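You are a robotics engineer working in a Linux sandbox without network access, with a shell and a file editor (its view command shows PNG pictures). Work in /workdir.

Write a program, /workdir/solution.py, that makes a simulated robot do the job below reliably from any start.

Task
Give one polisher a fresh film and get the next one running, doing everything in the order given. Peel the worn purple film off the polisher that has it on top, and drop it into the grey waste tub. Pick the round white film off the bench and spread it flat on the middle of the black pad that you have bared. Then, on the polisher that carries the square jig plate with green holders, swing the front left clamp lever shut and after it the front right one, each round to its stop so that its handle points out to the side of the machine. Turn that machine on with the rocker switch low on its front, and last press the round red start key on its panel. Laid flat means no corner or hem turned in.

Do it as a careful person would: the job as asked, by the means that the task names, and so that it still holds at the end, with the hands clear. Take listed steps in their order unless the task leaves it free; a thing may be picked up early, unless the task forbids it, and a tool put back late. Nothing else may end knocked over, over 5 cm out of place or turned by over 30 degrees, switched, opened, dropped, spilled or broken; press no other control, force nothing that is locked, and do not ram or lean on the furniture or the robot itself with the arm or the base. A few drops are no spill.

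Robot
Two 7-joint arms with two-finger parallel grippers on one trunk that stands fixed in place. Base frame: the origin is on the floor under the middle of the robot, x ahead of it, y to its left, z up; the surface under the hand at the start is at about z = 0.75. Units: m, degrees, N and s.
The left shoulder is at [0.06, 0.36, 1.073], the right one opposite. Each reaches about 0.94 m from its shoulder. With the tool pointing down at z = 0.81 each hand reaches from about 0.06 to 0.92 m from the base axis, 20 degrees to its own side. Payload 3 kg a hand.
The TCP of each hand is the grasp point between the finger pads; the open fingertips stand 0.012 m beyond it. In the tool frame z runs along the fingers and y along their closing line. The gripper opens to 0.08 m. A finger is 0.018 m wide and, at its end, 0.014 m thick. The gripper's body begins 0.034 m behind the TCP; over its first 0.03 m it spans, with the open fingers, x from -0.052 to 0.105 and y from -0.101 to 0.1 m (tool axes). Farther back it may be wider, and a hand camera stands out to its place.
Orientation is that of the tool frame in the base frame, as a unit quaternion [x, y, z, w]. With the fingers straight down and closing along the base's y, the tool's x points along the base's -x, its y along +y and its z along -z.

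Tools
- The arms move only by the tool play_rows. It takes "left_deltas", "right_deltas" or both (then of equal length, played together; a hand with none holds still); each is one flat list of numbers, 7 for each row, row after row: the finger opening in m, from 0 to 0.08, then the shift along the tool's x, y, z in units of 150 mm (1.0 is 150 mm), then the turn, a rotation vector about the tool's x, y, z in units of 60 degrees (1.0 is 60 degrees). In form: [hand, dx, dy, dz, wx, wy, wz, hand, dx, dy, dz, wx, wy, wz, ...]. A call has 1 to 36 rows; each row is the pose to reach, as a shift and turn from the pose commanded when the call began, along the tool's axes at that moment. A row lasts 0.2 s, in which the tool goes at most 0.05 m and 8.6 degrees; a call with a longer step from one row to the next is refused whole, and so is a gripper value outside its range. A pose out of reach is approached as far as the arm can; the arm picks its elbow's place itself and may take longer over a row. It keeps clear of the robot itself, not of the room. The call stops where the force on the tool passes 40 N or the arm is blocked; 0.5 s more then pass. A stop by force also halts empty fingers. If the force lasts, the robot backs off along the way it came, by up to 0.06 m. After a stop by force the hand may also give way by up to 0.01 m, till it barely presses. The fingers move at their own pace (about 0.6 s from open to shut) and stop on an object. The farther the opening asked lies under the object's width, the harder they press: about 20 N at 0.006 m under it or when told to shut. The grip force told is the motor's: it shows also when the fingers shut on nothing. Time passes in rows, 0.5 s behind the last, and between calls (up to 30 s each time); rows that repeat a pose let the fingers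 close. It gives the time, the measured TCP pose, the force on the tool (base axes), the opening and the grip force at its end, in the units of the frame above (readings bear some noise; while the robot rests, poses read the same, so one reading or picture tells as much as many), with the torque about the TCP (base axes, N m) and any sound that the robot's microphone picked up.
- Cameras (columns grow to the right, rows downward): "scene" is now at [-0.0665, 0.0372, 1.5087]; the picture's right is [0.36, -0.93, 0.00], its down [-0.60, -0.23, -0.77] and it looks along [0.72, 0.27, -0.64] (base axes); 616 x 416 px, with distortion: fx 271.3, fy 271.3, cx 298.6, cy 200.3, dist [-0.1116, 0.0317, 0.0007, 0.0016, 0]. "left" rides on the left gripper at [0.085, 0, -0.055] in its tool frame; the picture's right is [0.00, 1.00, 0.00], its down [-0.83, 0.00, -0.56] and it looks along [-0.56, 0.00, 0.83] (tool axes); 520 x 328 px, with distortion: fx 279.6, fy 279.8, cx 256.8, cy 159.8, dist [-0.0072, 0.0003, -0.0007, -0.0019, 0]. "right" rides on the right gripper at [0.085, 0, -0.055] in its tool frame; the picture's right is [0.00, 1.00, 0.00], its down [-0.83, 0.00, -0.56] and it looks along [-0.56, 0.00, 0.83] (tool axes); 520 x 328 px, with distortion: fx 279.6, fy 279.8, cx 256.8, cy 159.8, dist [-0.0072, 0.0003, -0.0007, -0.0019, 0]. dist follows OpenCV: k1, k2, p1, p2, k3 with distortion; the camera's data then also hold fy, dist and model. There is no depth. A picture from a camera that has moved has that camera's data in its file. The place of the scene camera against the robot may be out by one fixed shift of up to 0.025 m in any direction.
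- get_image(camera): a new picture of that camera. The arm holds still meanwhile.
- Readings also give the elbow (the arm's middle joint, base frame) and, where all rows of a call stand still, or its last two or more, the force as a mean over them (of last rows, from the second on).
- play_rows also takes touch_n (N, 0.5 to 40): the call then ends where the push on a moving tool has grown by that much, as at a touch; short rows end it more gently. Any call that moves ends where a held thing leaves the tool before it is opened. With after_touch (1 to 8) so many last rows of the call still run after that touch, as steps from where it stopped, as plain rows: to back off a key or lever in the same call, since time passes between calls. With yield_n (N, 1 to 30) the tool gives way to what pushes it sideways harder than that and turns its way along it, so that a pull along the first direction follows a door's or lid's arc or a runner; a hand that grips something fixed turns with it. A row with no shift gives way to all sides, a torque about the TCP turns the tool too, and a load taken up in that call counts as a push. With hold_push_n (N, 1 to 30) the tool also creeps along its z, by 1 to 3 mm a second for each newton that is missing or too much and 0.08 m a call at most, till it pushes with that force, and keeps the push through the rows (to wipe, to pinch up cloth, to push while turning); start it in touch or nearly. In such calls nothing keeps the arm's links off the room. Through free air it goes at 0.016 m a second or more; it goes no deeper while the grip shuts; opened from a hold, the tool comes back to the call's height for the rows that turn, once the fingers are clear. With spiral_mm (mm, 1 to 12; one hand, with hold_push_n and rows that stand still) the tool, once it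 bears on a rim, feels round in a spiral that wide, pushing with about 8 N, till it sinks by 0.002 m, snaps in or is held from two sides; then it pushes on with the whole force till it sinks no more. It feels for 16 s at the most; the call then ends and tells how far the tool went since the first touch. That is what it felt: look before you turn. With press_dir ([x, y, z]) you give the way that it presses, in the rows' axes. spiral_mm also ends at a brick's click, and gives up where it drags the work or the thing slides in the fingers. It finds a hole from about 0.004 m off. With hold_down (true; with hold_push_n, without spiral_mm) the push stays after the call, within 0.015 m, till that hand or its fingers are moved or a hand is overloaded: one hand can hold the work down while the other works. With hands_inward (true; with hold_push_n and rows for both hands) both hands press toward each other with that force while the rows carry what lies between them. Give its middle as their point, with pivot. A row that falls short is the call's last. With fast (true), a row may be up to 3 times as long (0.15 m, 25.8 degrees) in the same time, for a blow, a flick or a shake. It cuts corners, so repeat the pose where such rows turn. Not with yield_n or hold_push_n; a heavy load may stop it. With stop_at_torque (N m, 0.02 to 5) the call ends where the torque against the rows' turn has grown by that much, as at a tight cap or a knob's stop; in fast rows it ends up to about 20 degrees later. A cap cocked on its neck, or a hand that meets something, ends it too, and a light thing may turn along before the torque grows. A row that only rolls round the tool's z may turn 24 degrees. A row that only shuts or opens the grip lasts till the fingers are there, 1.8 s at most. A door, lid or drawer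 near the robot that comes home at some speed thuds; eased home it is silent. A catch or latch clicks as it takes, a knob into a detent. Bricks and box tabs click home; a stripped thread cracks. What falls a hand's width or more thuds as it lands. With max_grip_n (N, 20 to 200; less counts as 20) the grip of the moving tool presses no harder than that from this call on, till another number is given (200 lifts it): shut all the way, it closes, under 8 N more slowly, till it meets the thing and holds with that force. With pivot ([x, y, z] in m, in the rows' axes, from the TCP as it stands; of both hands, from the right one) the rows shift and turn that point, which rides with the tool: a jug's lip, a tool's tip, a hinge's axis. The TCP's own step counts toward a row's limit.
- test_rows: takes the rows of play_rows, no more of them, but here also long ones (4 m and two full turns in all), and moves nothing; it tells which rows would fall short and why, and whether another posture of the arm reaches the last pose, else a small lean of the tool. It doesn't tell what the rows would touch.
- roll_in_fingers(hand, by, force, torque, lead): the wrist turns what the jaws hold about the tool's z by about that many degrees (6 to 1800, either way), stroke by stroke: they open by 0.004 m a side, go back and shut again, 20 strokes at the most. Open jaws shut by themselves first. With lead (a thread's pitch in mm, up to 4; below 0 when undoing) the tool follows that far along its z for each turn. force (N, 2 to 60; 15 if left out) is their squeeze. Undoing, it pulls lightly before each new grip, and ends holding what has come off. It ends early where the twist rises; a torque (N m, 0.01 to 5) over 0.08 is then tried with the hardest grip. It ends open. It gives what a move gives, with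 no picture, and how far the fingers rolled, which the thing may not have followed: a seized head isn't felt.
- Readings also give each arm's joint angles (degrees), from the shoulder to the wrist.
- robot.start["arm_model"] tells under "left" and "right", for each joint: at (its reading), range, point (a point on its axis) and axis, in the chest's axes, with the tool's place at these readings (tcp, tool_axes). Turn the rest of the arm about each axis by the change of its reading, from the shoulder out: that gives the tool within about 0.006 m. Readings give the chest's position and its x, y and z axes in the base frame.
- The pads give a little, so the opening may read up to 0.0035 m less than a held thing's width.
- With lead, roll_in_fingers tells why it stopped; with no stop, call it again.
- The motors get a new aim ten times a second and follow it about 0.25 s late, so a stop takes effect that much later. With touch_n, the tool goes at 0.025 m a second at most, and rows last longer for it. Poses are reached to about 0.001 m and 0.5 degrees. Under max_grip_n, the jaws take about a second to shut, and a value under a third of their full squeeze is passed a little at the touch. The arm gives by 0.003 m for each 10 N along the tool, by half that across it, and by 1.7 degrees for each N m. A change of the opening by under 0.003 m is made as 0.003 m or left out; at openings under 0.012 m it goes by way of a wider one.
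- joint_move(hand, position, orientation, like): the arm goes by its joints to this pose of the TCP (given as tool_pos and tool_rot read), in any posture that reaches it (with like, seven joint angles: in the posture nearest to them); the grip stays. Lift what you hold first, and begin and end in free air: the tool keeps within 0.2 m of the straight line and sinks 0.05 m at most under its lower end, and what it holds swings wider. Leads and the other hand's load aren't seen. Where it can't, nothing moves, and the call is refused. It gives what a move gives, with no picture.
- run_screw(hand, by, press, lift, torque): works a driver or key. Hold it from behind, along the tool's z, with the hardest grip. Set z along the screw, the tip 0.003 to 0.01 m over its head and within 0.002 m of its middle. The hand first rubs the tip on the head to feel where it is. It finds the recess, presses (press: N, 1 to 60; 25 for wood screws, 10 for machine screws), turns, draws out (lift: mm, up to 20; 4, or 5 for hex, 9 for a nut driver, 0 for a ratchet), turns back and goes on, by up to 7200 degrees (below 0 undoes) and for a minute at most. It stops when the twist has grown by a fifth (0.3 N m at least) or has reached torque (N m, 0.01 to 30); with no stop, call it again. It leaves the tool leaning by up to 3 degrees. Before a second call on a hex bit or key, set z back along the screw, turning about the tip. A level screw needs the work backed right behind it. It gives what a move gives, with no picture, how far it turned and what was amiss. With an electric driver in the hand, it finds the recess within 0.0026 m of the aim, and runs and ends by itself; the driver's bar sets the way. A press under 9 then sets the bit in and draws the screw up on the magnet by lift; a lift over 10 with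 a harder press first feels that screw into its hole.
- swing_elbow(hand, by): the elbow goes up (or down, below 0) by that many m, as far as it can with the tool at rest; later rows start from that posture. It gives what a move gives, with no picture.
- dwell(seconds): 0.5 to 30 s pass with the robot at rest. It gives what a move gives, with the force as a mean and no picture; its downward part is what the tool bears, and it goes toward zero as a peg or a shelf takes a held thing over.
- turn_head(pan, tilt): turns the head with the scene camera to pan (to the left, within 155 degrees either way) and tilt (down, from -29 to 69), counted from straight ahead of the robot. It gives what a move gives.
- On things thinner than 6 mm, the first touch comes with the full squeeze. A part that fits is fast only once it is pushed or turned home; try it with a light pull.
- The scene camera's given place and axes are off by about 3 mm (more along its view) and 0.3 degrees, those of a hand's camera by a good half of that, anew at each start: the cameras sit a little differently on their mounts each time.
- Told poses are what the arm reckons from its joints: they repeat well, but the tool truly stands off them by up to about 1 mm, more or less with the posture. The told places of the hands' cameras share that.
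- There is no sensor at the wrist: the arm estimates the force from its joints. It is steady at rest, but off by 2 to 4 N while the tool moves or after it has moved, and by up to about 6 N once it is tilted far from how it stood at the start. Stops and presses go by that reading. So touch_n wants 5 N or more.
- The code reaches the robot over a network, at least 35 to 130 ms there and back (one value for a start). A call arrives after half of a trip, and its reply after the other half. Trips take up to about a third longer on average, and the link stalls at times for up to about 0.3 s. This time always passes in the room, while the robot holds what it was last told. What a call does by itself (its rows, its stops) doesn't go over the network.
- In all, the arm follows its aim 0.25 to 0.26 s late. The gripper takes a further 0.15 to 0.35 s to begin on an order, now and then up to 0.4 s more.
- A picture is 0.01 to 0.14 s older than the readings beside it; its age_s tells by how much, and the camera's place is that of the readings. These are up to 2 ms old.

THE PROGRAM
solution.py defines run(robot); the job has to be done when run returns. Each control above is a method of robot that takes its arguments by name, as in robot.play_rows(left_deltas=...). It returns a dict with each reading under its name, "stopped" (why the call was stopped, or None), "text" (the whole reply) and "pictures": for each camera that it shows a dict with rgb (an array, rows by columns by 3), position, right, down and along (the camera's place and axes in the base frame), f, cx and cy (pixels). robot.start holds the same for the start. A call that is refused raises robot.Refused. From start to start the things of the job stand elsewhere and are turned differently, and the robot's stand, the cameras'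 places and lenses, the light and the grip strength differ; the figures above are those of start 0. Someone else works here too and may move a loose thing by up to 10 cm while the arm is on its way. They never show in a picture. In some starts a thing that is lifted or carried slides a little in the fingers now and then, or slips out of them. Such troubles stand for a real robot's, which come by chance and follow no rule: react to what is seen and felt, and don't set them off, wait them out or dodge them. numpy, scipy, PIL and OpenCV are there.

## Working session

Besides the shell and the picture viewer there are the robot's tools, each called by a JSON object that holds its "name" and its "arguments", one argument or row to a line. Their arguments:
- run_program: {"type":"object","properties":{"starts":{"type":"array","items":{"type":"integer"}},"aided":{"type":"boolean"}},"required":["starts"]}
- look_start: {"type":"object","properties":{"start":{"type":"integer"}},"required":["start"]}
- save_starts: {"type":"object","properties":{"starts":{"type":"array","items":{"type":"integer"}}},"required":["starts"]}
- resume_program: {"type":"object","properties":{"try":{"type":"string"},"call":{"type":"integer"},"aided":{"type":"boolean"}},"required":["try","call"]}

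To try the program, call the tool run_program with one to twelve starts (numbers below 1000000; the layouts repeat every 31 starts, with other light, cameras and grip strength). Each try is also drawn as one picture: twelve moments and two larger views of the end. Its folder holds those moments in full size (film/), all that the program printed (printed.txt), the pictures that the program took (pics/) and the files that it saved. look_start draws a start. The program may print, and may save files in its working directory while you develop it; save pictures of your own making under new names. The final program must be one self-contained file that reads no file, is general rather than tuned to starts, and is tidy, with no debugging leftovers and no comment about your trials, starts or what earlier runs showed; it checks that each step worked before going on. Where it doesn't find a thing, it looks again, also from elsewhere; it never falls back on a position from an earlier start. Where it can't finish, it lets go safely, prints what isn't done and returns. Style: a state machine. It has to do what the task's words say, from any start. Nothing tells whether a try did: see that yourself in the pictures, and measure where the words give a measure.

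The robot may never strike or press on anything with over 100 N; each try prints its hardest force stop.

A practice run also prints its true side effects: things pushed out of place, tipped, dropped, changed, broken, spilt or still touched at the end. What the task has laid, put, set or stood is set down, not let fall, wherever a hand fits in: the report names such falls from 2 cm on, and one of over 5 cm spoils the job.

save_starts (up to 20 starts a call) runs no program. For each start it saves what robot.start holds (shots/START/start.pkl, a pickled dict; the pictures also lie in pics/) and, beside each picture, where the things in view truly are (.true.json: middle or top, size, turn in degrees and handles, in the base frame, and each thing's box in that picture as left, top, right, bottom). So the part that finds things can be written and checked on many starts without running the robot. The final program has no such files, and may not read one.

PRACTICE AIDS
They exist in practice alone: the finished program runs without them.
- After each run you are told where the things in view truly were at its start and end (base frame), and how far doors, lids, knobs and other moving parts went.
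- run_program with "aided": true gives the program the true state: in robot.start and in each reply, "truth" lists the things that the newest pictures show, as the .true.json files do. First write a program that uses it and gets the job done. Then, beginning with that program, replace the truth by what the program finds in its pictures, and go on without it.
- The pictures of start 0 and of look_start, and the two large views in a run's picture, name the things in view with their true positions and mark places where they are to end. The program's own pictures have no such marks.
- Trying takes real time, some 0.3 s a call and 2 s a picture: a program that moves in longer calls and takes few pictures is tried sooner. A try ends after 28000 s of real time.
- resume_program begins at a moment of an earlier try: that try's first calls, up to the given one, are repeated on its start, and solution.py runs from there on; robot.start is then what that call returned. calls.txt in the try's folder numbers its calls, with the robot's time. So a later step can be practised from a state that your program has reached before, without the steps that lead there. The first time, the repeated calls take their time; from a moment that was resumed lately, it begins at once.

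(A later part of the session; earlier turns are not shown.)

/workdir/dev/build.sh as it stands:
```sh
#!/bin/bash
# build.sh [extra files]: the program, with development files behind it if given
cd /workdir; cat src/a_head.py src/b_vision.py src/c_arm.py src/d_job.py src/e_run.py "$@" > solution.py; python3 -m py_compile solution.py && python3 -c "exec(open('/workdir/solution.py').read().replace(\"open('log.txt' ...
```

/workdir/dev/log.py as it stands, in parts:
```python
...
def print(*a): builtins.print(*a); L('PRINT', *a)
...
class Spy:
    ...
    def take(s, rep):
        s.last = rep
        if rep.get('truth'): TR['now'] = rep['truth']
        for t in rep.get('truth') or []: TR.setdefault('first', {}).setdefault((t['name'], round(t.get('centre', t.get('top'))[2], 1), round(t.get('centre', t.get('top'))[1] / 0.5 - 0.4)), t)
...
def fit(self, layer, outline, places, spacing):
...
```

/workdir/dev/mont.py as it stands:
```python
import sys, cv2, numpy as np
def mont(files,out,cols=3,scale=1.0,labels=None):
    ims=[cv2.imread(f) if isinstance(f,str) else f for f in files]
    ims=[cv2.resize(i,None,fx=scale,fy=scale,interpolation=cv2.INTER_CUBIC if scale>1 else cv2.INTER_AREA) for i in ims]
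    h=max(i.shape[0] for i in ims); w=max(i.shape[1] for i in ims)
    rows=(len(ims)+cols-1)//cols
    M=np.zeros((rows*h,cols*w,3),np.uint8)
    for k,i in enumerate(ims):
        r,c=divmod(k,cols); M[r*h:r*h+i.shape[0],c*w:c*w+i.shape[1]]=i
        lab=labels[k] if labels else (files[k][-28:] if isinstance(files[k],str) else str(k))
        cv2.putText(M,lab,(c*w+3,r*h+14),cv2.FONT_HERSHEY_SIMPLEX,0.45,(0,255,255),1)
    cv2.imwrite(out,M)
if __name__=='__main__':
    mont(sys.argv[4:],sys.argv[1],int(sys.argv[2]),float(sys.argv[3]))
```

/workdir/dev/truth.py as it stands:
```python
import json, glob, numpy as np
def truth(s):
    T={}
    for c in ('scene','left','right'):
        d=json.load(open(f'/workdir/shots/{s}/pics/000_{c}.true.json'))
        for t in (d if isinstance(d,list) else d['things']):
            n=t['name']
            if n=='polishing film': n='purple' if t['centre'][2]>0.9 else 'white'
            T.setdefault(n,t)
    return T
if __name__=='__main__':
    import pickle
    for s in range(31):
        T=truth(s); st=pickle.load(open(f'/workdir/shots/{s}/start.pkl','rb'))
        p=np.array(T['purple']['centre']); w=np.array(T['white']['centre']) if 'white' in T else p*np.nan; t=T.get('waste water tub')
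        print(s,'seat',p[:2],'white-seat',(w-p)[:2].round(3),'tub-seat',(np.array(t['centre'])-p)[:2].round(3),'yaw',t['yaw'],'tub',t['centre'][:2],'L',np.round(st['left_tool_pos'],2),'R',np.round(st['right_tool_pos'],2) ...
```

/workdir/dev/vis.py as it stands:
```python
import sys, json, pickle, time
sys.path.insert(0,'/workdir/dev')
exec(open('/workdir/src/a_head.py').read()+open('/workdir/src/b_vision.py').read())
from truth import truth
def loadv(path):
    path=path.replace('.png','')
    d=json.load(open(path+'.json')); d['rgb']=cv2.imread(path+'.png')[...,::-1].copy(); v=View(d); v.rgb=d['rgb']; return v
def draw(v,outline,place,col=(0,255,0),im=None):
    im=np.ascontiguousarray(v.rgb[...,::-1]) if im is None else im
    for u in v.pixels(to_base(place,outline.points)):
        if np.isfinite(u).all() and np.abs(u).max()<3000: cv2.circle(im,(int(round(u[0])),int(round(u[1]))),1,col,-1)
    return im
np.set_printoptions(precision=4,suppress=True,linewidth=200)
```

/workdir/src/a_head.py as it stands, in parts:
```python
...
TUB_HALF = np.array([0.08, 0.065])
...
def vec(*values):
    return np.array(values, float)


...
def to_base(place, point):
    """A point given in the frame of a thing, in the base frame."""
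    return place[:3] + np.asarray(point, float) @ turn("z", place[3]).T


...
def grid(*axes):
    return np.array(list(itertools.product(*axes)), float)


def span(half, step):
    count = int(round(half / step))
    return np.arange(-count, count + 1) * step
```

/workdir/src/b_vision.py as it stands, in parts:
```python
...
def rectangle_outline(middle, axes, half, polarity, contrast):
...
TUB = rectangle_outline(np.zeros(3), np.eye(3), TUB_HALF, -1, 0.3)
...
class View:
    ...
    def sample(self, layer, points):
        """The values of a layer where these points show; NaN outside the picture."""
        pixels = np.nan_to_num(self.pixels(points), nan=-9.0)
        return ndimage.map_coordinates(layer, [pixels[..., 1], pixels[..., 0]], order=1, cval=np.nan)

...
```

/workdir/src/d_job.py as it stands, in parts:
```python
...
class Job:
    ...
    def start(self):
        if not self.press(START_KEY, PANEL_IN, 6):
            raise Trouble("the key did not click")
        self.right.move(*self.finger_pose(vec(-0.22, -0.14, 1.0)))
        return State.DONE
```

{"name": "run_program", "arguments": {
  "starts": [0,5,13,22],
  "aided": true
}}

```text
start 0: the program crashed; ended at 6 s after 4 calls; force stops 0; side effects: none; picture: runs/015_start0/film.png
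truly, at the start (base frame, m): polishing film middle [0.762, 0.419, 1.019], its own corners [[0.717, 0.464, 1.019], [0.717, 0.374, 1.019], [0.807, 0.374, 1.019], [0.807, 0.464, 1.019]], 100% lying open; waste water tub middle [0.478, 0.047, 0.8], turned 105.0 degrees; polishing film middle [0.49, 0.4, 0.75], its own corners [[0.445, 0.445, 0.75], [0.445, 0.355, 0.75], [0.535, 0.355, 0.75], [0.535, 0.445, 0.75]], 100% lying open; first polisher pad seat top [0.762, 0.419, 1.019], turned -90.0 degrees; front left clamp lever middle [0.658, 0.014, 1.043], turned to 115.0 degrees (shut 0.0, open 115.0); front right clamp lever middle [0.652, -0.162, 1.043], turned to 115.0 degrees (shut 0.0, open 115.0); mains switch middle [0.589, -0.152, 0.785], turned to -12.0 degrees (shut -12.0, open 12.0); start key middle [0.609, -0.125, 0.87], slid to -0.0 (shut 0.0, open 0.001); front right clamp lever middle [0.647, 0.324, 1.043], turned to 112.0 degrees (shut 0.0, open 115.0); front left clamp lever middle [0.651, 0.501, 1.043], turned to 115.0 degrees (shut 0.0, open 115.0); rubber polishing pad middle [0.762, 0.419, 1.016], turned -90.0 degrees; platen middle [0.762, 0.419, 1.008], turned to -0.0 degrees (shut 0.0, open 360.0); back right clamp lever middle [0.863, 0.325, 1.043], turned to 115.0 degrees (shut 0.0, open 115.0); back left clamp lever middle [0.861, 0.502, 1.043], turned to 115.0 degrees (shut 0.0, open 115.0); green-holder polishing jig middle [0.761, -0.073, 1.029], turned -91.0 degrees; start key middle [0.604, 0.361, 0.87], slid to -0.0 (shut 0.0, open 0.001)
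truly, at the end (base frame, m): polishing film middle [0.762, 0.419, 1.019], its own corners [[0.717, 0.464, 1.019], [0.717, 0.374, 1.019], [0.807, 0.374, 1.019], [0.807, 0.464, 1.019]], 100% lying open; waste water tub middle [0.478, 0.047, 0.8], turned 105.0 degrees; polishing film middle [0.49, 0.4, 0.75], its own corners [[0.445, 0.445, 0.75], [0.445, 0.355, 0.75], [0.535, 0.355, 0.75], [0.535, 0.445, 0.75]], 100% lying open; first polisher pad seat top [0.762, 0.419, 1.019], turned -90.0 degrees; front left clamp lever middle [0.658, 0.014, 1.043], turned to 115.0 degrees (shut 0.0, open 115.0); front right clamp lever middle [0.652, -0.162, 1.043], turned to 115.0 degrees (shut 0.0, open 115.0); mains switch middle [0.589, -0.152, 0.785], turned to -12.0 degrees (shut -12.0, open 12.0); start key middle [0.609, -0.125, 0.87], slid to -0.0 (shut 0.0, open 0.001); front right clamp lever middle [0.647, 0.324, 1.043], turned to 112.0 degrees (shut 0.0, open 115.0); front left clamp lever middle [0.651, 0.501, 1.043], turned to 115.0 degrees (shut 0.0, open 115.0); rubber polishing pad middle [0.762, 0.419, 1.016], turned -90.0 degrees; platen middle [0.762, 0.419, 1.008], turned to -0.0 degrees (shut 0.0, open 360.0); jog key middle [0.604, 0.406, 0.87], slid to -0.0 (shut 0.0, open 0.001); down key middle [0.604, 0.429, 0.87], slid to -0.0 (shut 0.0, open 0.001); clear key middle [0.604, 0.384, 0.87], slid to -0.0 (shut 0.0, open 0.001); up key middle [0.604, 0.451, 0.87], slid to -0.0 (shut 0.0, open 0.001)
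truly, parts that move: front left clamp lever turns from 0 (shut) to 115 (open) degrees: 115 at the start, 115 to 115 on the way, 115 at the end; front right clamp lever turns from 0 (shut) to 115 (open) degrees: 115 at the start, 115 to 115 on the way, 115 at the end; mains switch turns from -12 (shut) to 12 (open) degrees: -12 at the start, -12 to -12 on the way, -12 at the end; start key slides from 0 (shut) to 1 (open) mm: -0 at the start, -0 to -0 on the way, -0 at the end; front right clamp lever turns from 0 (shut) to 115 (open) degrees: 112 at the start, 112 to 112 on the way, 112 at the end; front left clamp lever turns from 0 (shut) to 115 (open) degrees: 115 at the start, 115 to 115 on the way, 115 at the end; platen turns from 0 (shut) to 360 (open) degrees: -0 at the start, -0 to -0 on the way, -0 at the end; back right clamp lever turns from 0 (shut) to 115 (open) degrees: 115 at the start, 115 to 115 on the way, 115 at the end
Traceback (most recent call last):
  File "solution.py", line 715, in run
    Job(Spy(robot)).run()
    ~~~~~~~~~~~~~~~~~~~^^
  File "solution.py", line 357, in run
    state = getattr(self, state.name.lower())()
  File "solution.py", line 707, in g
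    L('STATE', name, 't=%.0f' % self.robot.last['clock']); r = f(self)
                                ~~~~~~~~~~~~~~~^^^^^^^^^
KeyError: 'clock'

start 5: the program crashed; ended at 6 s after 4 calls; force stops 0; side effects: none; picture: runs/015_start5/film.png
truly, at the start (base frame, m): polishing film middle [0.662, 0.419, 1.019], its own corners [[0.617, 0.464, 1.019], [0.617, 0.374, 1.019], [0.707, 0.374, 1.019], [0.707, 0.464, 1.019]], 100% lying open; waste water tub middle [0.359, 0.064, 0.8], turned 3.0 degrees; polishing film middle [0.39, 0.4, 0.75], its own corners [[0.345, 0.445, 0.75], [0.345, 0.355, 0.75], [0.435, 0.355, 0.75], [0.435, 0.445, 0.75]], 100% lying open; first polisher pad seat top [0.662, 0.419, 1.019], turned -90.0 degrees; front left clamp lever middle [0.558, 0.014, 1.043], turned to 115.0 degrees (shut 0.0, open 115.0); front right clamp lever middle [0.552, -0.162, 1.043], turned to 115.0 degrees (shut 0.0, open 115.0); mains switch middle [0.489, -0.152, 0.785], turned to -12.0 degrees (shut -12.0, open 12.0); start key middle [0.509, -0.125, 0.87], slid to -0.0 (shut 0.0, open 0.001); green-holder polishing jig middle [0.661, -0.073, 1.029], turned -91.0 degrees; back right clamp lever middle [0.751, -0.181, 1.043], turned to 0.0 degrees (shut 0.0, open 115.0); front right clamp lever middle [0.547, 0.324, 1.043], turned to 112.0 degrees (shut 0.0, open 115.0); back left clamp lever middle [0.758, 0.034, 1.043], turned to 0.0 degrees (shut 0.0, open 115.0); front left clamp lever middle [0.551, 0.501, 1.043], turned to 115.0 degrees (shut 0.0, open 115.0); rubber polishing pad middle [0.662, 0.419, 1.016], turned -90.0 degrees; back right clamp lever middle [0.763, 0.325, 1.043], turned to 115.0 degrees (shut 0.0, open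 115.0); platen middle [0.662, 0.419, 1.008], turned to -0.0 degrees (shut 0.0, open 360.0)
truly, at the end (base frame, m): polishing film middle [0.662, 0.419, 1.019], its own corners [[0.617, 0.464, 1.019], [0.617, 0.374, 1.019], [0.707, 0.374, 1.019], [0.707, 0.464, 1.019]], 100% lying open; waste water tub middle [0.359, 0.064, 0.8], turned 3.0 degrees; polishing film middle [0.39, 0.4, 0.75], its own corners [[0.345, 0.445, 0.75], [0.345, 0.355, 0.75], [0.435, 0.355, 0.75], [0.435, 0.445, 0.75]], 100% lying open; first polisher pad seat top [0.662, 0.419, 1.019], turned -90.0 degrees; front left clamp lever middle [0.558, 0.014, 1.043], turned to 115.0 degrees (shut 0.0, open 115.0); front right clamp lever middle [0.552, -0.162, 1.043], turned to 115.0 degrees (shut 0.0, open 115.0); mains switch middle [0.489, -0.152, 0.785], turned to -12.0 degrees (shut -12.0, open 12.0); start key middle [0.509, -0.125, 0.87], slid to -0.0 (shut 0.0, open 0.001); front left clamp lever middle [0.551, 0.501, 1.043], turned to 115.0 degrees (shut 0.0, open 115.0); front right clamp lever middle [0.547, 0.324, 1.043], turned to 112.0 degrees (shut 0.0, open 115.0); rubber polishing pad middle [0.662, 0.419, 1.016], turned -90.0 degrees; platen middle [0.662, 0.419, 1.008], turned to -0.0 degrees (shut 0.0, open 360.0); down key middle [0.504, 0.429, 0.87], slid to -0.0 (shut 0.0, open 0.001); up key middle [0.504, 0.451, 0.87], slid to -0.0 (shut 0.0, open 0.001); jog key middle [0.504, 0.406, 0.87], slid to -0.0 (shut 0.0, open 0.001); mode key middle [0.504, 0.473, 0.87], slid to -0.0 (shut 0.0, open 0.001)
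truly, parts that move: front left clamp lever turns from 0 (shut) to 115 (open) degrees: 115 at the start, 115 to 115 on the way, 115 at the end; front right clamp lever turns from 0 (shut) to 115 (open) degrees: 115 at the start, 115 to 115 on the way, 115 at the end; mains switch turns from -12 (shut) to 12 (open) degrees: -12 at the start, -12 to -12 on the way, -12 at the end; start key slides from 0 (shut) to 1 (open) mm: -0 at the start, -0 to -0 on the way, -0 at the end; back right clamp lever turns from 0 (shut) to 115 (open) degrees: 0 at the start, 0 to 0 on the way, 0 at the end; front right clamp lever turns from 0 (shut) to 115 (open) degrees: 112 at the start, 112 to 112 on the way, 112 at the end; back left clamp lever turns from 0 (shut) to 115 (open) degrees: 0 at the start, 0 to 115 on the way, 115 at the end; front left clamp lever turns from 0 (shut) to 115 (open) degrees: 115 at the start, 115 to 115 on the way, 115 at the end
Traceback (most recent call last):
  File "solution.py", line 715, in run
    Job(Spy(robot)).run()
    ~~~~~~~~~~~~~~~~~~~^^
  File "solution.py", line 357, in run
    state = getattr(self, state.name.lower())()
  File "solution.py", line 707, in g
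    L('STATE', name, 't=%.0f' % self.robot.last['clock']); r = f(self)
                                ~~~~~~~~~~~~~~~^^^^^^^^^
KeyError: 'clock'

start 13: the program crashed; ended at 6 s after 4 calls; force stops 0; side effects: none; picture: runs/015_start13/film.png
truly, at the start (base frame, m): polishing film middle [0.712, 0.469, 1.019], its own corners [[0.667, 0.514, 1.019], [0.667, 0.424, 1.019], [0.757, 0.424, 1.019], [0.757, 0.514, 1.019]], 100% lying open; waste water tub middle [0.426, 0.297, 0.8], turned 1.0 degrees; polishing film middle [0.44, 0.45, 0.75], its own corners [[0.395, 0.495, 0.75], [0.395, 0.405, 0.75], [0.485, 0.405, 0.75], [0.485, 0.495, 0.75]], 100% lying open; first polisher pad seat top [0.712, 0.469, 1.019], turned -90.0 degrees; front left clamp lever middle [0.608, 0.064, 1.043], turned to 115.0 degrees (shut 0.0, open 115.0); front right clamp lever middle [0.602, -0.112, 1.043], turned to 115.0 degrees (shut 0.0, open 115.0); mains switch middle [0.539, -0.102, 0.785], turned to -12.0 degrees (shut -12.0, open 12.0); start key middle [0.559, -0.075, 0.87], slid to -0.0 (shut 0.0, open 0.001); front right clamp lever middle [0.597, 0.374, 1.043], turned to 112.0 degrees (shut 0.0, open 115.0); front left clamp lever middle [0.601, 0.551, 1.043], turned to 115.0 degrees (shut 0.0, open 115.0); green-holder polishing jig middle [0.711, -0.022, 1.029], turned -91.0 degrees; platen middle [0.718, -0.019, 1.008], turned to 0.0 degrees (shut 0.0, open 360.0); rubber polishing pad middle [0.712, 0.469, 1.016], turned -90.0 degrees; platen middle [0.712, 0.469, 1.008], turned to -0.0 degrees (shut 0.0, open 360.0); back right clamp lever middle [0.813, 0.376, 1.043], turned to 115.0 degrees (shut 0.0, open 115.0); back right clamp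 lever middle [0.801, -0.131, 1.043], turned to 0.0 degrees (shut 0.0, open 115.0)
truly, at the end (base frame, m): polishing film middle [0.712, 0.469, 1.019], its own corners [[0.667, 0.514, 1.019], [0.667, 0.424, 1.019], [0.757, 0.424, 1.019], [0.757, 0.514, 1.019]], 100% lying open; waste water tub middle [0.426, 0.297, 0.8], turned 1.0 degrees; polishing film middle [0.44, 0.45, 0.75], its own corners [[0.395, 0.495, 0.75], [0.395, 0.405, 0.75], [0.485, 0.405, 0.75], [0.485, 0.495, 0.75]], 100% lying open; first polisher pad seat top [0.712, 0.469, 1.019], turned -90.0 degrees; front left clamp lever middle [0.608, 0.064, 1.043], turned to 115.0 degrees (shut 0.0, open 115.0); front right clamp lever middle [0.602, -0.112, 1.043], turned to 115.0 degrees (shut 0.0, open 115.0); mains switch middle [0.539, -0.102, 0.785], turned to -12.0 degrees (shut -12.0, open 12.0); start key middle [0.559, -0.075, 0.87], slid to -0.0 (shut 0.0, open 0.001); front left clamp lever middle [0.601, 0.551, 1.043], turned to 115.0 degrees (shut 0.0, open 115.0); front right clamp lever middle [0.597, 0.374, 1.043], turned to 112.0 degrees (shut 0.0, open 115.0); rubber polishing pad middle [0.712, 0.469, 1.016], turned -90.0 degrees; platen middle [0.712, 0.469, 1.008], turned to -0.0 degrees (shut 0.0, open 360.0); down key middle [0.554, 0.479, 0.87], slid to -0.0 (shut 0.0, open 0.001); jog key middle [0.554, 0.456, 0.87], slid to -0.0 (shut 0.0, open 0.001); up key middle [0.554, 0.501, 0.87], slid to -0.0 (shut 0.0, open 0.001); clear key middle [0.554, 0.434, 0.87], slid to -0.0 (shut 0.0, open 0.001)
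truly, parts that move: front left clamp lever turns from 0 (shut) to 115 (open) degrees: 115 at the start, 115 to 115 on the way, 115 at the end; front right clamp lever turns from 0 (shut) to 115 (open) degrees: 115 at the start, 115 to 115 on the way, 115 at the end; mains switch turns from -12 (shut) to 12 (open) degrees: -12 at the start, -12 to -12 on the way, -12 at the end; start key slides from 0 (shut) to 1 (open) mm: -0 at the start, -0 to -0 on the way, -0 at the end; front right clamp lever turns from 0 (shut) to 115 (open) degrees: 112 at the start, 112 to 112 on the way, 112 at the end; front left clamp lever turns from 0 (shut) to 115 (open) degrees: 115 at the start, 115 to 115 on the way, 115 at the end; platen turns from 0 (shut) to 360 (open) degrees: 0 at the start, 0 to 0 on the way, 0 at the end; platen turns from 0 (shut) to 360 (open) degrees: -0 at the start, -0 to -0 on the way, -0 at the end
Traceback (most recent call last):
  File "solution.py", line 715, in run
    Job(Spy(robot)).run()
    ~~~~~~~~~~~~~~~~~~~^^
  File "solution.py", line 357, in run
    state = getattr(self, state.name.lower())()
  File "solution.py", line 707, in g
    L('STATE', name, 't=%.0f' % self.robot.last['clock']); r = f(self)
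                                ~~~~~~~~~~~~~~~^^^^^^^^^
KeyError: 'clock'

start 22: the program crashed; ended at 5 s after 4 calls; force stops 0; side effects: none; picture: runs/015_start22/film.png
truly, at the start (base frame, m): polishing film middle [0.562, 0.469, 1.019], its own corners [[0.517, 0.514, 1.019], [0.517, 0.424, 1.019], [0.607, 0.424, 1.019], [0.607, 0.514, 1.019]], 100% lying open; waste water tub middle [0.265, 0.184, 0.8], turned -104.0 degrees; polishing film middle [0.29, 0.45, 0.75], its own corners [[0.245, 0.495, 0.75], [0.245, 0.405, 0.75], [0.335, 0.405, 0.75], [0.335, 0.495, 0.75]], 100% lying open; first polisher pad seat top [0.562, 0.469, 1.019], turned -90.0 degrees; front left clamp lever middle [0.458, 0.064, 1.043], turned to 115.0 degrees (shut 0.0, open 115.0); front right clamp lever middle [0.452, -0.112, 1.043], turned to 115.0 degrees (shut 0.0, open 115.0); mains switch middle [0.389, -0.102, 0.785], turned to -12.0 degrees (shut -12.0, open 12.0); start key middle [0.409, -0.075, 0.87], slid to -0.0 (shut 0.0, open 0.001); front right clamp lever middle [0.447, 0.374, 1.043], turned to 112.0 degrees (shut 0.0, open 115.0); front left clamp lever middle [0.451, 0.551, 1.043], turned to 115.0 degrees (shut 0.0, open 115.0); rubber polishing pad middle [0.562, 0.469, 1.016], turned -90.0 degrees; platen middle [0.562, 0.469, 1.008], turned to -0.0 degrees (shut 0.0, open 360.0); back right clamp lever middle [0.663, 0.376, 1.043], turned to 115.0 degrees (shut 0.0, open 115.0); back left clamp lever middle [0.66, 0.553, 1.043], turned to 115.0 degrees (shut 0.0, open 115.0); green-holder polishing jig middle [0.561, -0.022, 1.029], turned -91.0 degrees; back right clamp lever middle [0.651, -0.131, 1.043], turned to 0.0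 degrees (shut 0.0, open 115.0)
truly, at the end (base frame, m): polishing film middle [0.562, 0.469, 1.019], its own corners [[0.517, 0.514, 1.019], [0.517, 0.424, 1.019], [0.607, 0.424, 1.019], [0.607, 0.514, 1.019]], 100% lying open; waste water tub middle [0.265, 0.184, 0.8], turned -104.0 degrees; polishing film middle [0.29, 0.45, 0.75], its own corners [[0.245, 0.495, 0.75], [0.245, 0.405, 0.75], [0.335, 0.405, 0.75], [0.335, 0.495, 0.75]], 100% lying open; first polisher pad seat top [0.562, 0.469, 1.019], turned -90.0 degrees; front left clamp lever middle [0.458, 0.064, 1.043], turned to 115.0 degrees (shut 0.0, open 115.0); front right clamp lever middle [0.452, -0.112, 1.043], turned to 115.0 degrees (shut 0.0, open 115.0); mains switch middle [0.389, -0.102, 0.785], turned to -12.0 degrees (shut -12.0, open 12.0); start key middle [0.409, -0.075, 0.87], slid to -0.0 (shut 0.0, open 0.001); front left clamp lever middle [0.451, 0.551, 1.043], turned to 115.0 degrees (shut 0.0, open 115.0); front right clamp lever middle [0.447, 0.374, 1.043], turned to 112.0 degrees (shut 0.0, open 115.0); rubber polishing pad middle [0.562, 0.469, 1.016], turned -90.0 degrees; platen middle [0.562, 0.469, 1.008], turned to -0.0 degrees (shut 0.0, open 360.0); jog key middle [0.404, 0.456, 0.87], slid to -0.0 (shut 0.0, open 0.001); down key middle [0.404, 0.479, 0.87], slid to -0.0 (shut 0.0, open 0.001); clear key middle [0.404, 0.434, 0.87], slid to -0.0 (shut 0.0, open 0.001); up key middle [0.404, 0.501, 0.87], slid to -0.0 (shut 0.0, open 0.001)
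truly, parts that move: front left clamp lever turns from 0 (shut) to 115 (open) degrees: 115 at the start, 115 to 115 on the way, 115 at the end; front right clamp lever turns from 0 (shut) to 115 (open) degrees: 115 at the start, 115 to 115 on the way, 115 at the end; mains switch turns from -12 (shut) to 12 (open) degrees: -12 at the start, -12 to -12 on the way, -12 at the end; start key slides from 0 (shut) to 1 (open) mm: -0 at the start, -0 to -0 on the way, -0 at the end; front right clamp lever turns from 0 (shut) to 115 (open) degrees: 112 at the start, 112 to 112 on the way, 112 at the end; front left clamp lever turns from 0 (shut) to 115 (open) degrees: 115 at the start, 115 to 115 on the way, 115 at the end; platen turns from 0 (shut) to 360 (open) degrees: -0 at the start, -0 to -0 on the way, -0 at the end; back right clamp lever turns from 0 (shut) to 115 (open) degrees: 115 at the start, 115 to 115 on the way, 115 at the end
Traceback (most recent call last):
  File "solution.py", line 715, in run
    Job(Spy(robot)).run()
    ~~~~~~~~~~~~~~~~~~~^^
  File "solution.py", line 357, in run
    state = getattr(self, state.name.lower())()
  File "solution.py", line 707, in g
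    L('STATE', name, 't=%.0f' % self.robot.last['clock']); r = f(self)
                                ~~~~~~~~~~~~~~~^^^^^^^^^
KeyError: 'clock'
```

```bash
cd /workdir; python3 - <<'E'
s=open('dev/log.py').read()
s=s.replace("        s.last = rep\n","        if 'clock' in rep: s.last = rep\n")
open('dev/log.py','w').write(s)
E
dev/build.sh dev/log.py; cat runs/015_start22/log.txt
```

```text
built
STATE survey t=0
    1 r n10 [0.4498, -0.4005, 1.25] F [0.5, 0.5, 1.6] g 0.08 q [16, -30, -16, 121, -8, 88, 2]    
    2 l n6  [0.337, 0.431, 1.1351] F [2.1, -0.1, -0.2] g 0.08 q [-8, -43, -4, 146, -2, 87, -11]    film [0.562, 0.469, 1.019] top 1.019 c [1.019, 1.019, 1.019, 1.019] o 1.00
    3 l n2  [0.326, 0.466, 1.1296] F [0.6, 0.5, 1.1] g 0.08 q [-10, -44, -6, 147, -7, 86, -14]    film [0.562, 0.469, 1.019] top 1.019 c [1.019, 1.019, 1.019, 1.019] o 1.00
    4 image left
  FIT PANEL [0.5556 0.4687 0.     0.0571] match 0.99 err [ -4.3 489. ]
```

{"name": "run_program", "arguments": {
  "starts": [5,22],
  "aided": true
}}

```text
start 5: the program ran to its end; ended at 56 s after 42 calls; force stops 0; side effects: film purple is still touched; picture: runs/016_start5/film.png
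truly, at the start (base frame, m): polishing film middle [0.662, 0.419, 1.019], its own corners [[0.617, 0.464, 1.019], [0.617, 0.374, 1.019], [0.707, 0.374, 1.019], [0.707, 0.464, 1.019]], 100% lying open; waste water tub middle [0.359, 0.064, 0.8], turned 3.0 degrees; polishing film middle [0.39, 0.4, 0.75], its own corners [[0.345, 0.445, 0.75], [0.345, 0.355, 0.75], [0.435, 0.355, 0.75], [0.435, 0.445, 0.75]], 100% lying open; first polisher pad seat top [0.662, 0.419, 1.019], turned -90.0 degrees; front left clamp lever middle [0.558, 0.014, 1.043], turned to 115.0 degrees (shut 0.0, open 115.0); front right clamp lever middle [0.552, -0.162, 1.043], turned to 115.0 degrees (shut 0.0, open 115.0); mains switch middle [0.489, -0.152, 0.785], turned to -12.0 degrees (shut -12.0, open 12.0); start key middle [0.509, -0.125, 0.87], slid to -0.0 (shut 0.0, open 0.001); green-holder polishing jig middle [0.661, -0.073, 1.029], turned -91.0 degrees; back right clamp lever middle [0.751, -0.181, 1.043], turned to 0.0 degrees (shut 0.0, open 115.0); front right clamp lever middle [0.547, 0.324, 1.043], turned to 112.0 degrees (shut 0.0, open 115.0); back left clamp lever middle [0.758, 0.034, 1.043], turned to 0.0 degrees (shut 0.0, open 115.0); front left clamp lever middle [0.551, 0.501, 1.043], turned to 115.0 degrees (shut 0.0, open 115.0); rubber polishing pad middle [0.662, 0.419, 1.016], turned -90.0 degrees; back right clamp lever middle [0.763, 0.325, 1.043], turned to 115.0 degrees (shut 0.0, open 115.0); platen middle [0.662, 0.419, 1.008], turned to -0.0 degrees (shut 0.0, open 360.0)
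truly, at the end (base frame, m): polishing film middle [0.632, 0.42, 1.132], its own corners [[0.587, 0.44, 1.119], [0.596, 0.394, 1.12], [0.675, 0.404, 1.119], [0.673, 0.444, 1.12]], 49% lying open; waste water tub middle [0.359, 0.064, 0.8], turned 3.0 degrees; polishing film middle [0.39, 0.4, 0.75], its own corners [[0.345, 0.445, 0.75], [0.345, 0.355, 0.75], [0.435, 0.355, 0.75], [0.435, 0.445, 0.75]], 100% lying open; first polisher pad seat top [0.662, 0.419, 1.019], turned -90.0 degrees; front left clamp lever middle [0.558, 0.014, 1.043], turned to 115.0 degrees (shut 0.0, open 115.0); front right clamp lever middle [0.552, -0.162, 1.043], turned to 115.0 degrees (shut 0.0, open 115.0); mains switch middle [0.489, -0.152, 0.785], turned to -12.0 degrees (shut -12.0, open 12.0); start key middle [0.509, -0.125, 0.87], slid to -0.0 (shut 0.0, open 0.001); rubber polishing pad middle [0.662, 0.419, 1.016], turned -90.0 degrees; platen middle [0.662, 0.419, 1.008], turned to -0.0 degrees (shut 0.0, open 360.0); front left clamp lever middle [0.551, 0.501, 1.043], turned to 115.0 degrees (shut 0.0, open 115.0); front right clamp lever middle [0.547, 0.324, 1.043], turned to 112.0 degrees (shut 0.0, open 115.0); back left clamp lever middle [0.761, 0.502, 1.043], turned to 115.0 degrees (shut 0.0, open 115.0); back right clamp lever middle [0.763, 0.325, 1.043], turned to 115.0 degrees (shut 0.0, open 115.0); first fibre polisher middle [0.63, 0.416, 0.912], turned -90.0 degrees; down key middle [0.504, 0.429, 0.87], slid to -0.0 (shut 0.0, open 0.001)
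truly, parts that move: front left clamp lever turns from 0 (shut) to 115 (open) degrees: 115 at the start, 115 to 115 on the way, 115 at the end; front right clamp lever turns from 0 (shut) to 115 (open) degrees: 115 at the start, 115 to 115 on the way, 115 at the end; mains switch turns from -12 (shut) to 12 (open) degrees: -12 at the start, -12 to -12 on the way, -12 at the end; start key slides from 0 (shut) to 1 (open) mm: -0 at the start, -0 to -0 on the way, -0 at the end; back right clamp lever turns from 0 (shut) to 115 (open) degrees: 0 at the start, 0 to 0 on the way, 0 at the end; front right clamp lever turns from 0 (shut) to 115 (open) degrees: 112 at the start, 112 to 112 on the way, 112 at the end; back left clamp lever turns from 0 (shut) to 115 (open) degrees: 0 at the start, 0 to 115 on the way, 115 at the end; front left clamp lever turns from 0 (shut) to 115 (open) degrees: 115 at the start, 115 to 115 on the way, 115 at the end
Could not drop the purple film into the tub: the tub is not in sight.
Could not find the purple film: the purple film is not in sight.
Could not find the purple film: the purple film is not in sight.
Could not find the purple film: the purple film is not in sight.
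Could not find the purple film: the purple film is not in sight.
Could not find the purple film: the purple film is not in sight.
Not done: find the purple film; peel the purple film off; drop the purple film into the tub; find the white film; pick the white film up; lay the white film on the pad; spread the white film on the middle of the pad; shut the front left lever; shut the front right lever; turn the jig polisher on; press its start key.

start 22: the program ran to its end; ended at 111 s after 80 calls; force stops 0; side effects: film purple is still touched; picture: runs/016_start22/film.png
truly, at the start (base frame, m): polishing film middle [0.562, 0.469, 1.019], its own corners [[0.517, 0.514, 1.019], [0.517, 0.424, 1.019], [0.607, 0.424, 1.019], [0.607, 0.514, 1.019]], 100% lying open; waste water tub middle [0.265, 0.184, 0.8], turned -104.0 degrees; polishing film middle [0.29, 0.45, 0.75], its own corners [[0.245, 0.495, 0.75], [0.245, 0.405, 0.75], [0.335, 0.405, 0.75], [0.335, 0.495, 0.75]], 100% lying open; first polisher pad seat top [0.562, 0.469, 1.019], turned -90.0 degrees; front left clamp lever middle [0.458, 0.064, 1.043], turned to 115.0 degrees (shut 0.0, open 115.0); front right clamp lever middle [0.452, -0.112, 1.043], turned to 115.0 degrees (shut 0.0, open 115.0); mains switch middle [0.389, -0.102, 0.785], turned to -12.0 degrees (shut -12.0, open 12.0); start key middle [0.409, -0.075, 0.87], slid to -0.0 (shut 0.0, open 0.001); front right clamp lever middle [0.447, 0.374, 1.043], turned to 112.0 degrees (shut 0.0, open 115.0); front left clamp lever middle [0.451, 0.551, 1.043], turned to 115.0 degrees (shut 0.0, open 115.0); rubber polishing pad middle [0.562, 0.469, 1.016], turned -90.0 degrees; platen middle [0.562, 0.469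, 1.008], turned to -0.0 degrees (shut 0.0, open 360.0); back right clamp lever middle [0.663, 0.376, 1.043], turned to 115.0 degrees (shut 0.0, open 115.0); back left clamp lever middle [0.66, 0.553, 1.043], turned to 115.0 degrees (shut 0.0, open 115.0); green-holder polishing jig middle [0.561, -0.022, 1.029], turned -91.0 degrees; back right clamp lever middle [0.651, -0.131, 1.043], turned to 0.0 degrees (shut 0.0, open 115.0)
truly, at the end (base frame, m): polishing film middle [0.501, 0.48, 1.155], its own corners [[0.482, 0.523, 1.162], [0.452, 0.463, 1.162], [0.532, 0.466, 1.128], [0.533, 0.472, 1.13]], 44% lying open; waste water tub middle [0.265, 0.184, 0.8], turned -104.0 degrees; polishing film middle [0.29, 0.45, 0.75], its own corners [[0.245, 0.495, 0.75], [0.245, 0.405, 0.75], [0.335, 0.405, 0.75], [0.335, 0.495, 0.75]], 100% lying open; first polisher pad seat top [0.562, 0.469, 1.019], turned -90.0 degrees; front left clamp lever middle [0.458, 0.064, 1.043], turned to 115.0 degrees (shut 0.0, open 115.0); front right clamp lever middle [0.452, -0.112, 1.043], turned to 115.0 degrees (shut 0.0, open 115.0); mains switch middle [0.389, -0.102, 0.785], turned to -12.0 degrees (shut -12.0, open 12.0); start key middle [0.409, -0.075, 0.87], slid to -0.0 (shut 0.0, open 0.001); rubber polishing pad middle [0.562, 0.469, 1.016], turned -90.0 degrees; platen middle [0.562, 0.469, 1.008], turned to 0.1 degrees (shut 0.0, open 360.0); front left clamp lever middle [0.451, 0.551, 1.043], turned to 115.0 degrees (shut 0.0, open 115.0); front right clamp lever middle [0.447, 0.374, 1.043], turned to 112.0 degrees (shut 0.0, open 115.0); back left clamp lever middle [0.66, 0.553, 1.043], turned to 115.0 degrees (shut 0.0, open 115.0); back right clamp lever middle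 [0.663, 0.376, 1.043], turned to 115.0 degrees (shut 0.0, open 115.0); first fibre polisher middle [0.53, 0.466, 0.912], turned -90.0 degrees; start key middle [0.404, 0.412, 0.87], slid to -0.0 (shut 0.0, open 0.001)
truly, parts that move: front left clamp lever turns from 0 (shut) to 115 (open) degrees: 115 at the start, 115 to 115 on the way, 115 at the end; front right clamp lever turns from 0 (shut) to 115 (open) degrees: 115 at the start, 115 to 115 on the way, 115 at the end; mains switch turns from -12 (shut) to 12 (open) degrees: -12 at the start, -12 to -12 on the way, -12 at the end; start key slides from 0 (shut) to 1 (open) mm: -0 at the start, -0 to -0 on the way, -0 at the end; front right clamp lever turns from 0 (shut) to 115 (open) degrees: 112 at the start, 112 to 112 on the way, 112 at the end; front left clamp lever turns from 0 (shut) to 115 (open) degrees: 115 at the start, 115 to 115 on the way, 115 at the end; platen turns from 0 (shut) to 360 (open) degrees: -0 at the start, -0 to 0.1 on the way, 0.1 at the end; back right clamp lever turns from 0 (shut) to 115 (open) degrees: 115 at the start, 115 to 115 on the way, 115 at the end
Could not drop the purple film into the tub: the tub is not in sight.
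Could not drop the purple film into the tub: the tub is not in sight.
Could not drop the purple film into the tub: the tub is not in sight.
Could not find the purple film: the purple film is not in sight.
Could not find the purple film: the purple film is not in sight.
Could not find the purple film: the purple film is not in sight.
Not done: find the purple film; peel the purple film off; drop the purple film into the tub; find the white film; pick the white film up; lay the white film on the pad; spread the white film on the middle of the pad; shut the front left lever; shut the front right lever; turn the jig polisher on; press its start key.
```

```bash
cd /workdir; head -32 runs/016_start5/log.txt | cut -c1-210; grep -h "FIT TUB" runs/016_start22/log.txt | head -4; ls runs/016_start5/pics | grep png | tr '\n' ' '
```

```text
STATE survey t=0
    1 r n9  [0.4497, -0.3996, 1.2502] F [0.1, -0.2, 0.8] g 0.08 q [5, -29, -8, 121, -4, 88, -1]    
    2 l n7  [0.4488, 0.3138, 1.1353] F [-1.3, 1.5, 0.0] g 0.08 q [3, -30, 2, 138, 1, 71, 5]    film [0.662, 0.419, 1.019] top 1.019 c [1.019, 1.019, 1.019, 1.019] o 1.00
    3 l n5  [0.4387, 0.4365, 1.1296] F [-1.6, -0.6, -1.8] g 0.08 q [-2, -24, -7, 133, -4, 80, -7]    film [0.662, 0.419, 1.019] top 1.019 c [1.019, 1.019, 1.019, 1.019] o 1.00
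    4 image left
  FIT PANEL [ 0.6533  0.4154  0.     -0.3449] match 0.99 err [ -7.  486.8]
STATE find_worn t=6
    5 l n3  [0.4259, 0.4194, 1.1348] F [0.4, 0.5, -0.5] g 0.08 q [-1, -34, -6, 141, -3, 72, -6]    film [0.662, 0.419, 1.019] top 1.019 c [1.019, 1.019, 1.019, 1.019] o 1.00
    6 l n7  [0.6303, 0.4196, 1.1446] F [-0.8, -0.3, -1.2] g 0.08 q [0, 2, -6, 105, 0, 72, -6]    film [0.662, 0.419, 1.019] top 1.019 c [1.019, 1.019, 1.019, 1.019] o 1.00
    7 image left
  FIT FILM [0.6606 0.4175 1.019  0.    ] match 1.00 err [-1.4 -1.5]
STATE peel t=10
    8 l n4  [0.6612, 0.4165, 1.0688] F [-2.2, 1.3, -1.0] g 0.08 q [0, 9, -6, 106, 1, 63, -6]    film [0.662, 0.419, 1.019] top 1.019 c [1.019, 1.019, 1.019, 1.019] o 1.00
    9 l n5  [0.6614, 0.4176, 1.0364] F [-0.6, 2.0, -0.3] g 0.08 q [0, 11, -6, 109, 1, 59, -6]    film [0.662, 0.419, 1.019] top 1.019 c [1.019, 1.019, 1.019, 1.019] o 1.00
   10 l n2  [0.6612, 0.4176, 1.0344] F [-0.6, 1.8, -1.2] g 0.08 q [0, 11, -6, 109, 1, 59, -6]    film [0.662, 0.419, 1.019] top 1.019 c [1.019, 1.019, 1.019, 1.019] o 1.00
   11 l n2  [0.6612, 0.4176, 1.0322] F [-0.1, 1.8, -1.2] g 0.08 q [0, 11, -6, 109, 1, 59, -6]    film [0.662, 0.419, 1.019] top 1.019 c [1.019, 1.019, 1.019, 1.019] o 1.00
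   12 l n2  [0.6613, 0.4176, 1.0321] F [-0.5, 2.5, 0.8] g 0.08 q [0, 11, -6, 109, 1, 58, -6]    film [0.662, 0.419, 1.019] top 1.019 c [1.019, 1.019, 1.019, 1.019] o 1.00
   13 l n1  [0.6616, 0.4176, 1.032] F [-1.1, 2.7, 5.6] g 0.08 q [0, 11, -6, 109, 1, 58, -6]    film [0.662, 0.419, 1.019] top 1.019 c [1.019, 1.019, 1.019, 1.019] o 1.00
   14 l n1  [0.6617, 0.4176, 1.032] F [0.0, 2.3, 6.7] g 0.0397 q [0, 11, -6, 109, 1, 58, -6]    film [0.663, 0.422, 1.023] top 1.034 c [1.019, 1.019, 1.019, 1.019] o 0.97
   15 l n1  [0.6621, 0.4179, 1.0324] F [-1.5, 1.5, 7.4] g 0.0031 q [0, 11, -6, 109, 1, 58, -6]    film [0.663, 0.421, 1.026] top 1.051 c [1.019, 1.019, 1.022, 1.02] o 0.61
   16 l n2  [0.6611, 0.4177, 1.0379] F [-1.6, 0.5, -0.8] g 0.0017 q [0, 11, -6, 109, 1, 59, -6]    film [0.662, 0.42, 1.03] top 1.054 c [1.019, 1.019, 1.021, 1.019] o 0.59
   17 l n8  [0.6618, 0.4177, 1.1389] F [-2.3, 0.0, 0.2] g 0.0017 q [0, 7, -5, 98, 1, 73, -6]    film [0.663, 0.42, 1.126] top 1.153 c [1.112, 1.116, 1.114, 1.111] o 0.47
   18 image left
STATE dump t=28
   19 l n7  [0.4251, 0.4191, 1.1355] F [-0.3, 1.5, -1.2] g 0.0017 q [-2, -34, -6, 141, -3, 72, -6]    film [0.427, 0.421, 1.123] top 1.150 c [1.109, 1.113, 1.111, 1.108] o 0.45
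   20 l n9  [0.4238, 0.1361, 1.1197] F [-0.3, 1.5, -1.7] g 0.0017 q [11, -12, 15, 122, 11, 87, 22]    film [0.421, 0.139, 1.107] top 1.150 c [1.11, 1.109, 1.081, 1.079] o 0.45
   21 image left
  FIT TUB [ 0.3547  0.0779  0.85   92.5219] match 0.41 err [-4.3 13.9] yaw 89.5
   22 l n5  [0.4251, 0.2574, 1.1206] F [-3.0, 0.2, -0.4] g 0.0017 q [5, -19, 6, 128, 6, 89, 10]    film [0.422, 0.26, 1.108] top 1.150 c [1.111, 1.11, 1.082, 1.081] o 0.45
   23 image left
  FIT TUB [ 0.371   0.0753  0.85   93.2491] match 0.54 err [12.  11.3] yaw -89.8
   24 l n6  [0.4225, 0.0743, 1.1191] F [-0.5, 1.2, -0.4] g 0.0017 q [13, -6, 19, 116, 12, 87, 29]    film [0.42, 0.077, 1.107] top 1.149 c [1.11, 1.107, 1.08, 1.08] o 0.46
  FIT TUB [  0.3452   0.2389   0.85   151.6436] match 0.31 err [80.2 54.9] yaw 75.6
  FIT TUB [  0.2457   0.1762   0.85   165.8135] match 0.46 err [-19.3  -7.8] yaw 89.8
  FIT TUB [ 0.2659  0.2649  0.85   -0.0133] match 0.34 err [ 0.9 80.9] yaw -76.0
  FIT TUB [ 0.2649  0.2426  0.85   -1.5888] match 0.44 err [-0.1 58.6] yaw -77.6
000_left.png 000_right.png 000_scene.png 005_left.png 008_left.png 022_left.png 026_left.png 028_left.png 031_left.png 033_left.png 036_left.png 038_left.png 042_left.png 044_left.png 046_left.png 049_left.png 051_left.png 
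```

```bash
cd /workdir; ls runs/016_start22/pics | grep png | tr '\n' ' '; cat > dev/t9.py <<'E'
from vis import *
from mont import mont
ims=[]
for s,ns in ((5,(22,26,28,31)),(22,(22,24,26,28))):
    T=truth(s); tb=T['waste water tub']; pl=vec(*tb['centre'][:2],0.85,tb['yaw'])
    import glob
    fs=sorted(glob.glob(f'runs/016_start{s}/pics/*_left.png'))[4:8]
    for f in fs:
        v=loadv(f); ims.append(draw(v,TUB,pl))
mont(ims,'dev/m1.png',4,0.95)
E
python3 dev/t9.py
```

```text
000_left.png 000_right.png 000_scene.png 005_left.png 008_left.png 021_left.png 025_left.png 027_left.png 030_left.png 032_left.png 036_left.png 049_left.png 053_left.png 055_left.png 058_left.png 060_left.png 064_left.png 078_left.png 082_left.png 084_left.png 087_left.png 089_left.png 093_left.png 095_left.png 097_left.png 
```

View /workdir/dev/m1.png

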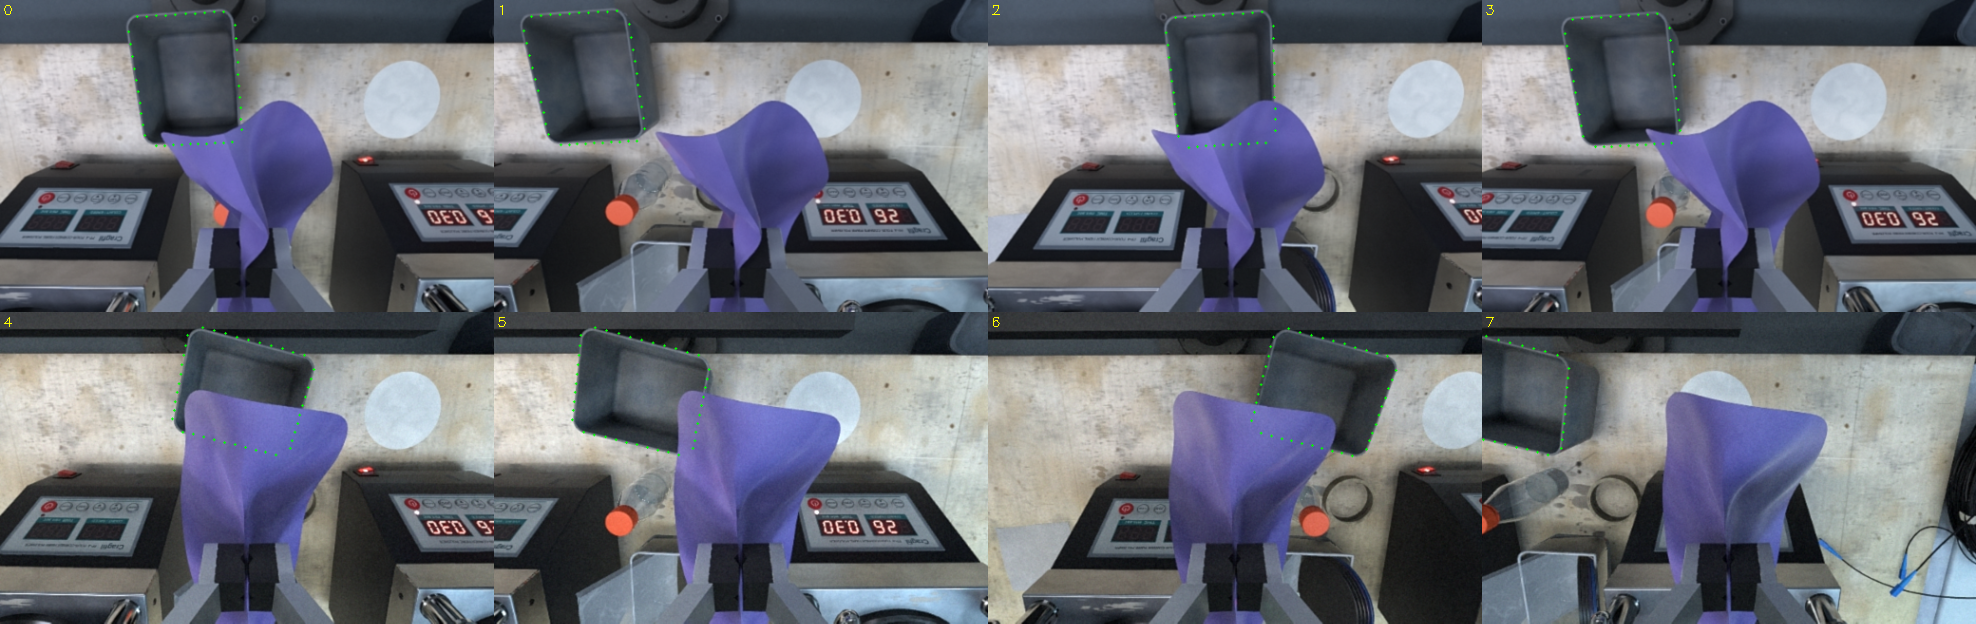

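```bash
cd /workdir; cat > dev/t10.py <<'E'
from vis import *
from mont import mont
import glob,re
ims=[]
K=int(sys.argv[1]); inset=float(sys.argv[2]); con=float(sys.argv[3]); sp=float(sys.argv[4])
T2=rectangle_outline(np.zeros(3), np.eye(3), TUB_HALF-inset, -1, con)
for d in ['runs/016_start5','runs/016_start22','runs/012_start0','runs/012_start22','runs/012_start2']:
    s=int(re.findall(r'start(\d+)',d)[0]); T=truth(s); tb=T['waste water tub']; pl=vec(*tb['centre'][:2],0.85,tb['yaw'])
    M1=np.r_[vec(*T['purple']['centre'][:2])+vec(-0.007,-0.003),0,0]
    fs=sorted(glob.glob(d+'/pics/*_left.png'))
    fs=fs[4:9] if '016' in d else [fs[3],fs[5]]
    for f in fs:
        v=loadv(f); t=time.time()
        lay=cv2.dilate(v.brightness,np.ones((K,K),np.uint8)); lay[cv2.dilate(v.purple,np.ones((9,9),np.uint8))>0]=np.nan
        near=M1+grid(-0.3+span(0.07,sp),-0.25+span(0.4,sp),[0.85],np.arange(0,180,7.5))
        p,m=v.fit(lay,T2,near,sp); t=time.time()-t
        far=near[(np.linalg.norm(near[:,:2]-pl[:2],axis=1)>0.03)|(np.abs((near[:,3]-pl[3]+90)%180-90)>30)]
        p2,m2=v.fit(lay,T2,far,sp)
        vis=np.isfinite(v.sample(lay,to_base(pl,T2.points))).mean()
        print(f[5:],'err',((p-pl)[:2]*1e3).round(),round((p[3]-pl[3]+90)%180-90),'m %.2f'%m,'vis %.2f'%vis,'| false %.2f'%m2,((p2-pl)[:2]*1e3).round(),round((p2[3]-pl[3]+90)%180-90),'%.1fs'%t)
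E
python3 dev/t10.py 5 0.006 0.15 0.006
```

```text
016_start5/pics/026_left.png err [-2. -3.] 0 m 0.68 vis 0.72 | false 0.39 [-19.  10.] -90 2.1s
016_start5/pics/028_left.png err [-2. -4.] 0 m 0.91 vis 1.00 | false 0.63 [13. 11.] -90 1.6s
016_start5/pics/031_left.png err [-2. -2.] 0 m 0.61 vis 0.62 | false 0.43 [-18. -16.] -89 1.7s
016_start5/pics/033_left.png err [-2. -3.] 0 m 0.81 vis 0.90 | false 0.55 [14. 10.] -90 2.1s
016_start5/pics/036_left.png err [-2. -0.] 1 m 0.69 vis 0.78 | false 0.50 [-18. -14.] -89 1.7s
016_start22/pics/025_left.png err [2. 1.] 0 m 0.48 vis 0.60 | false 0.36 [  63. -229.] -76 1.9s
016_start22/pics/027_left.png err [ 1. -1.] 0 m 0.76 vis 0.78 | false 0.47 [-16. -15.] 90 2.0s
016_start22/pics/030_left.png err [1. 2.] 0 m 0.68 vis 0.72 | false 0.45 [ 12. -17.] -89 1.8s
016_start22/pics/032_left.png err [10. 40.] 1 m 0.53 vis 0.60 | false 0.53 [10. 40.] 1 1.6s
016_start22/pics/036_left.png err [ -82. -370.] -76 m 0.00 vis 0.00 | false 0.00 [ -82. -370.] -76 1.7s
012_start0/pics/014_left.png err [-1.  1.] 1 m 0.47 vis 0.60 | false 0.35 [ 41. -33.] -44 1.5s
012_start0/pics/020_left.png err [-1.  1.] 0 m 0.74 vis 0.80 | false 0.49 [-20.  12.] -90 1.4s
012_start22/pics/014_left.png err [1. 0.] 0 m 0.81 vis 0.82 | false 0.51 [-16. -13.] -89 1.7s
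012_start22/pics/020_left.png err [ 4. -1.] 1 m 0.72 vis 0.85 | false 0.48 [-7. 18.] -89 1.3s
012_start2/pics/014_left.png err [-1.  0.] -1 m 0.50 vis 0.55 | false 0.44 [-15. -16.] 90 1.4s
012_start2/pics/020_left.png err [-1.  1.] -1 m 0.77 vis 0.82 | false 0.59 [-15.  17.] 90 1.6s
```

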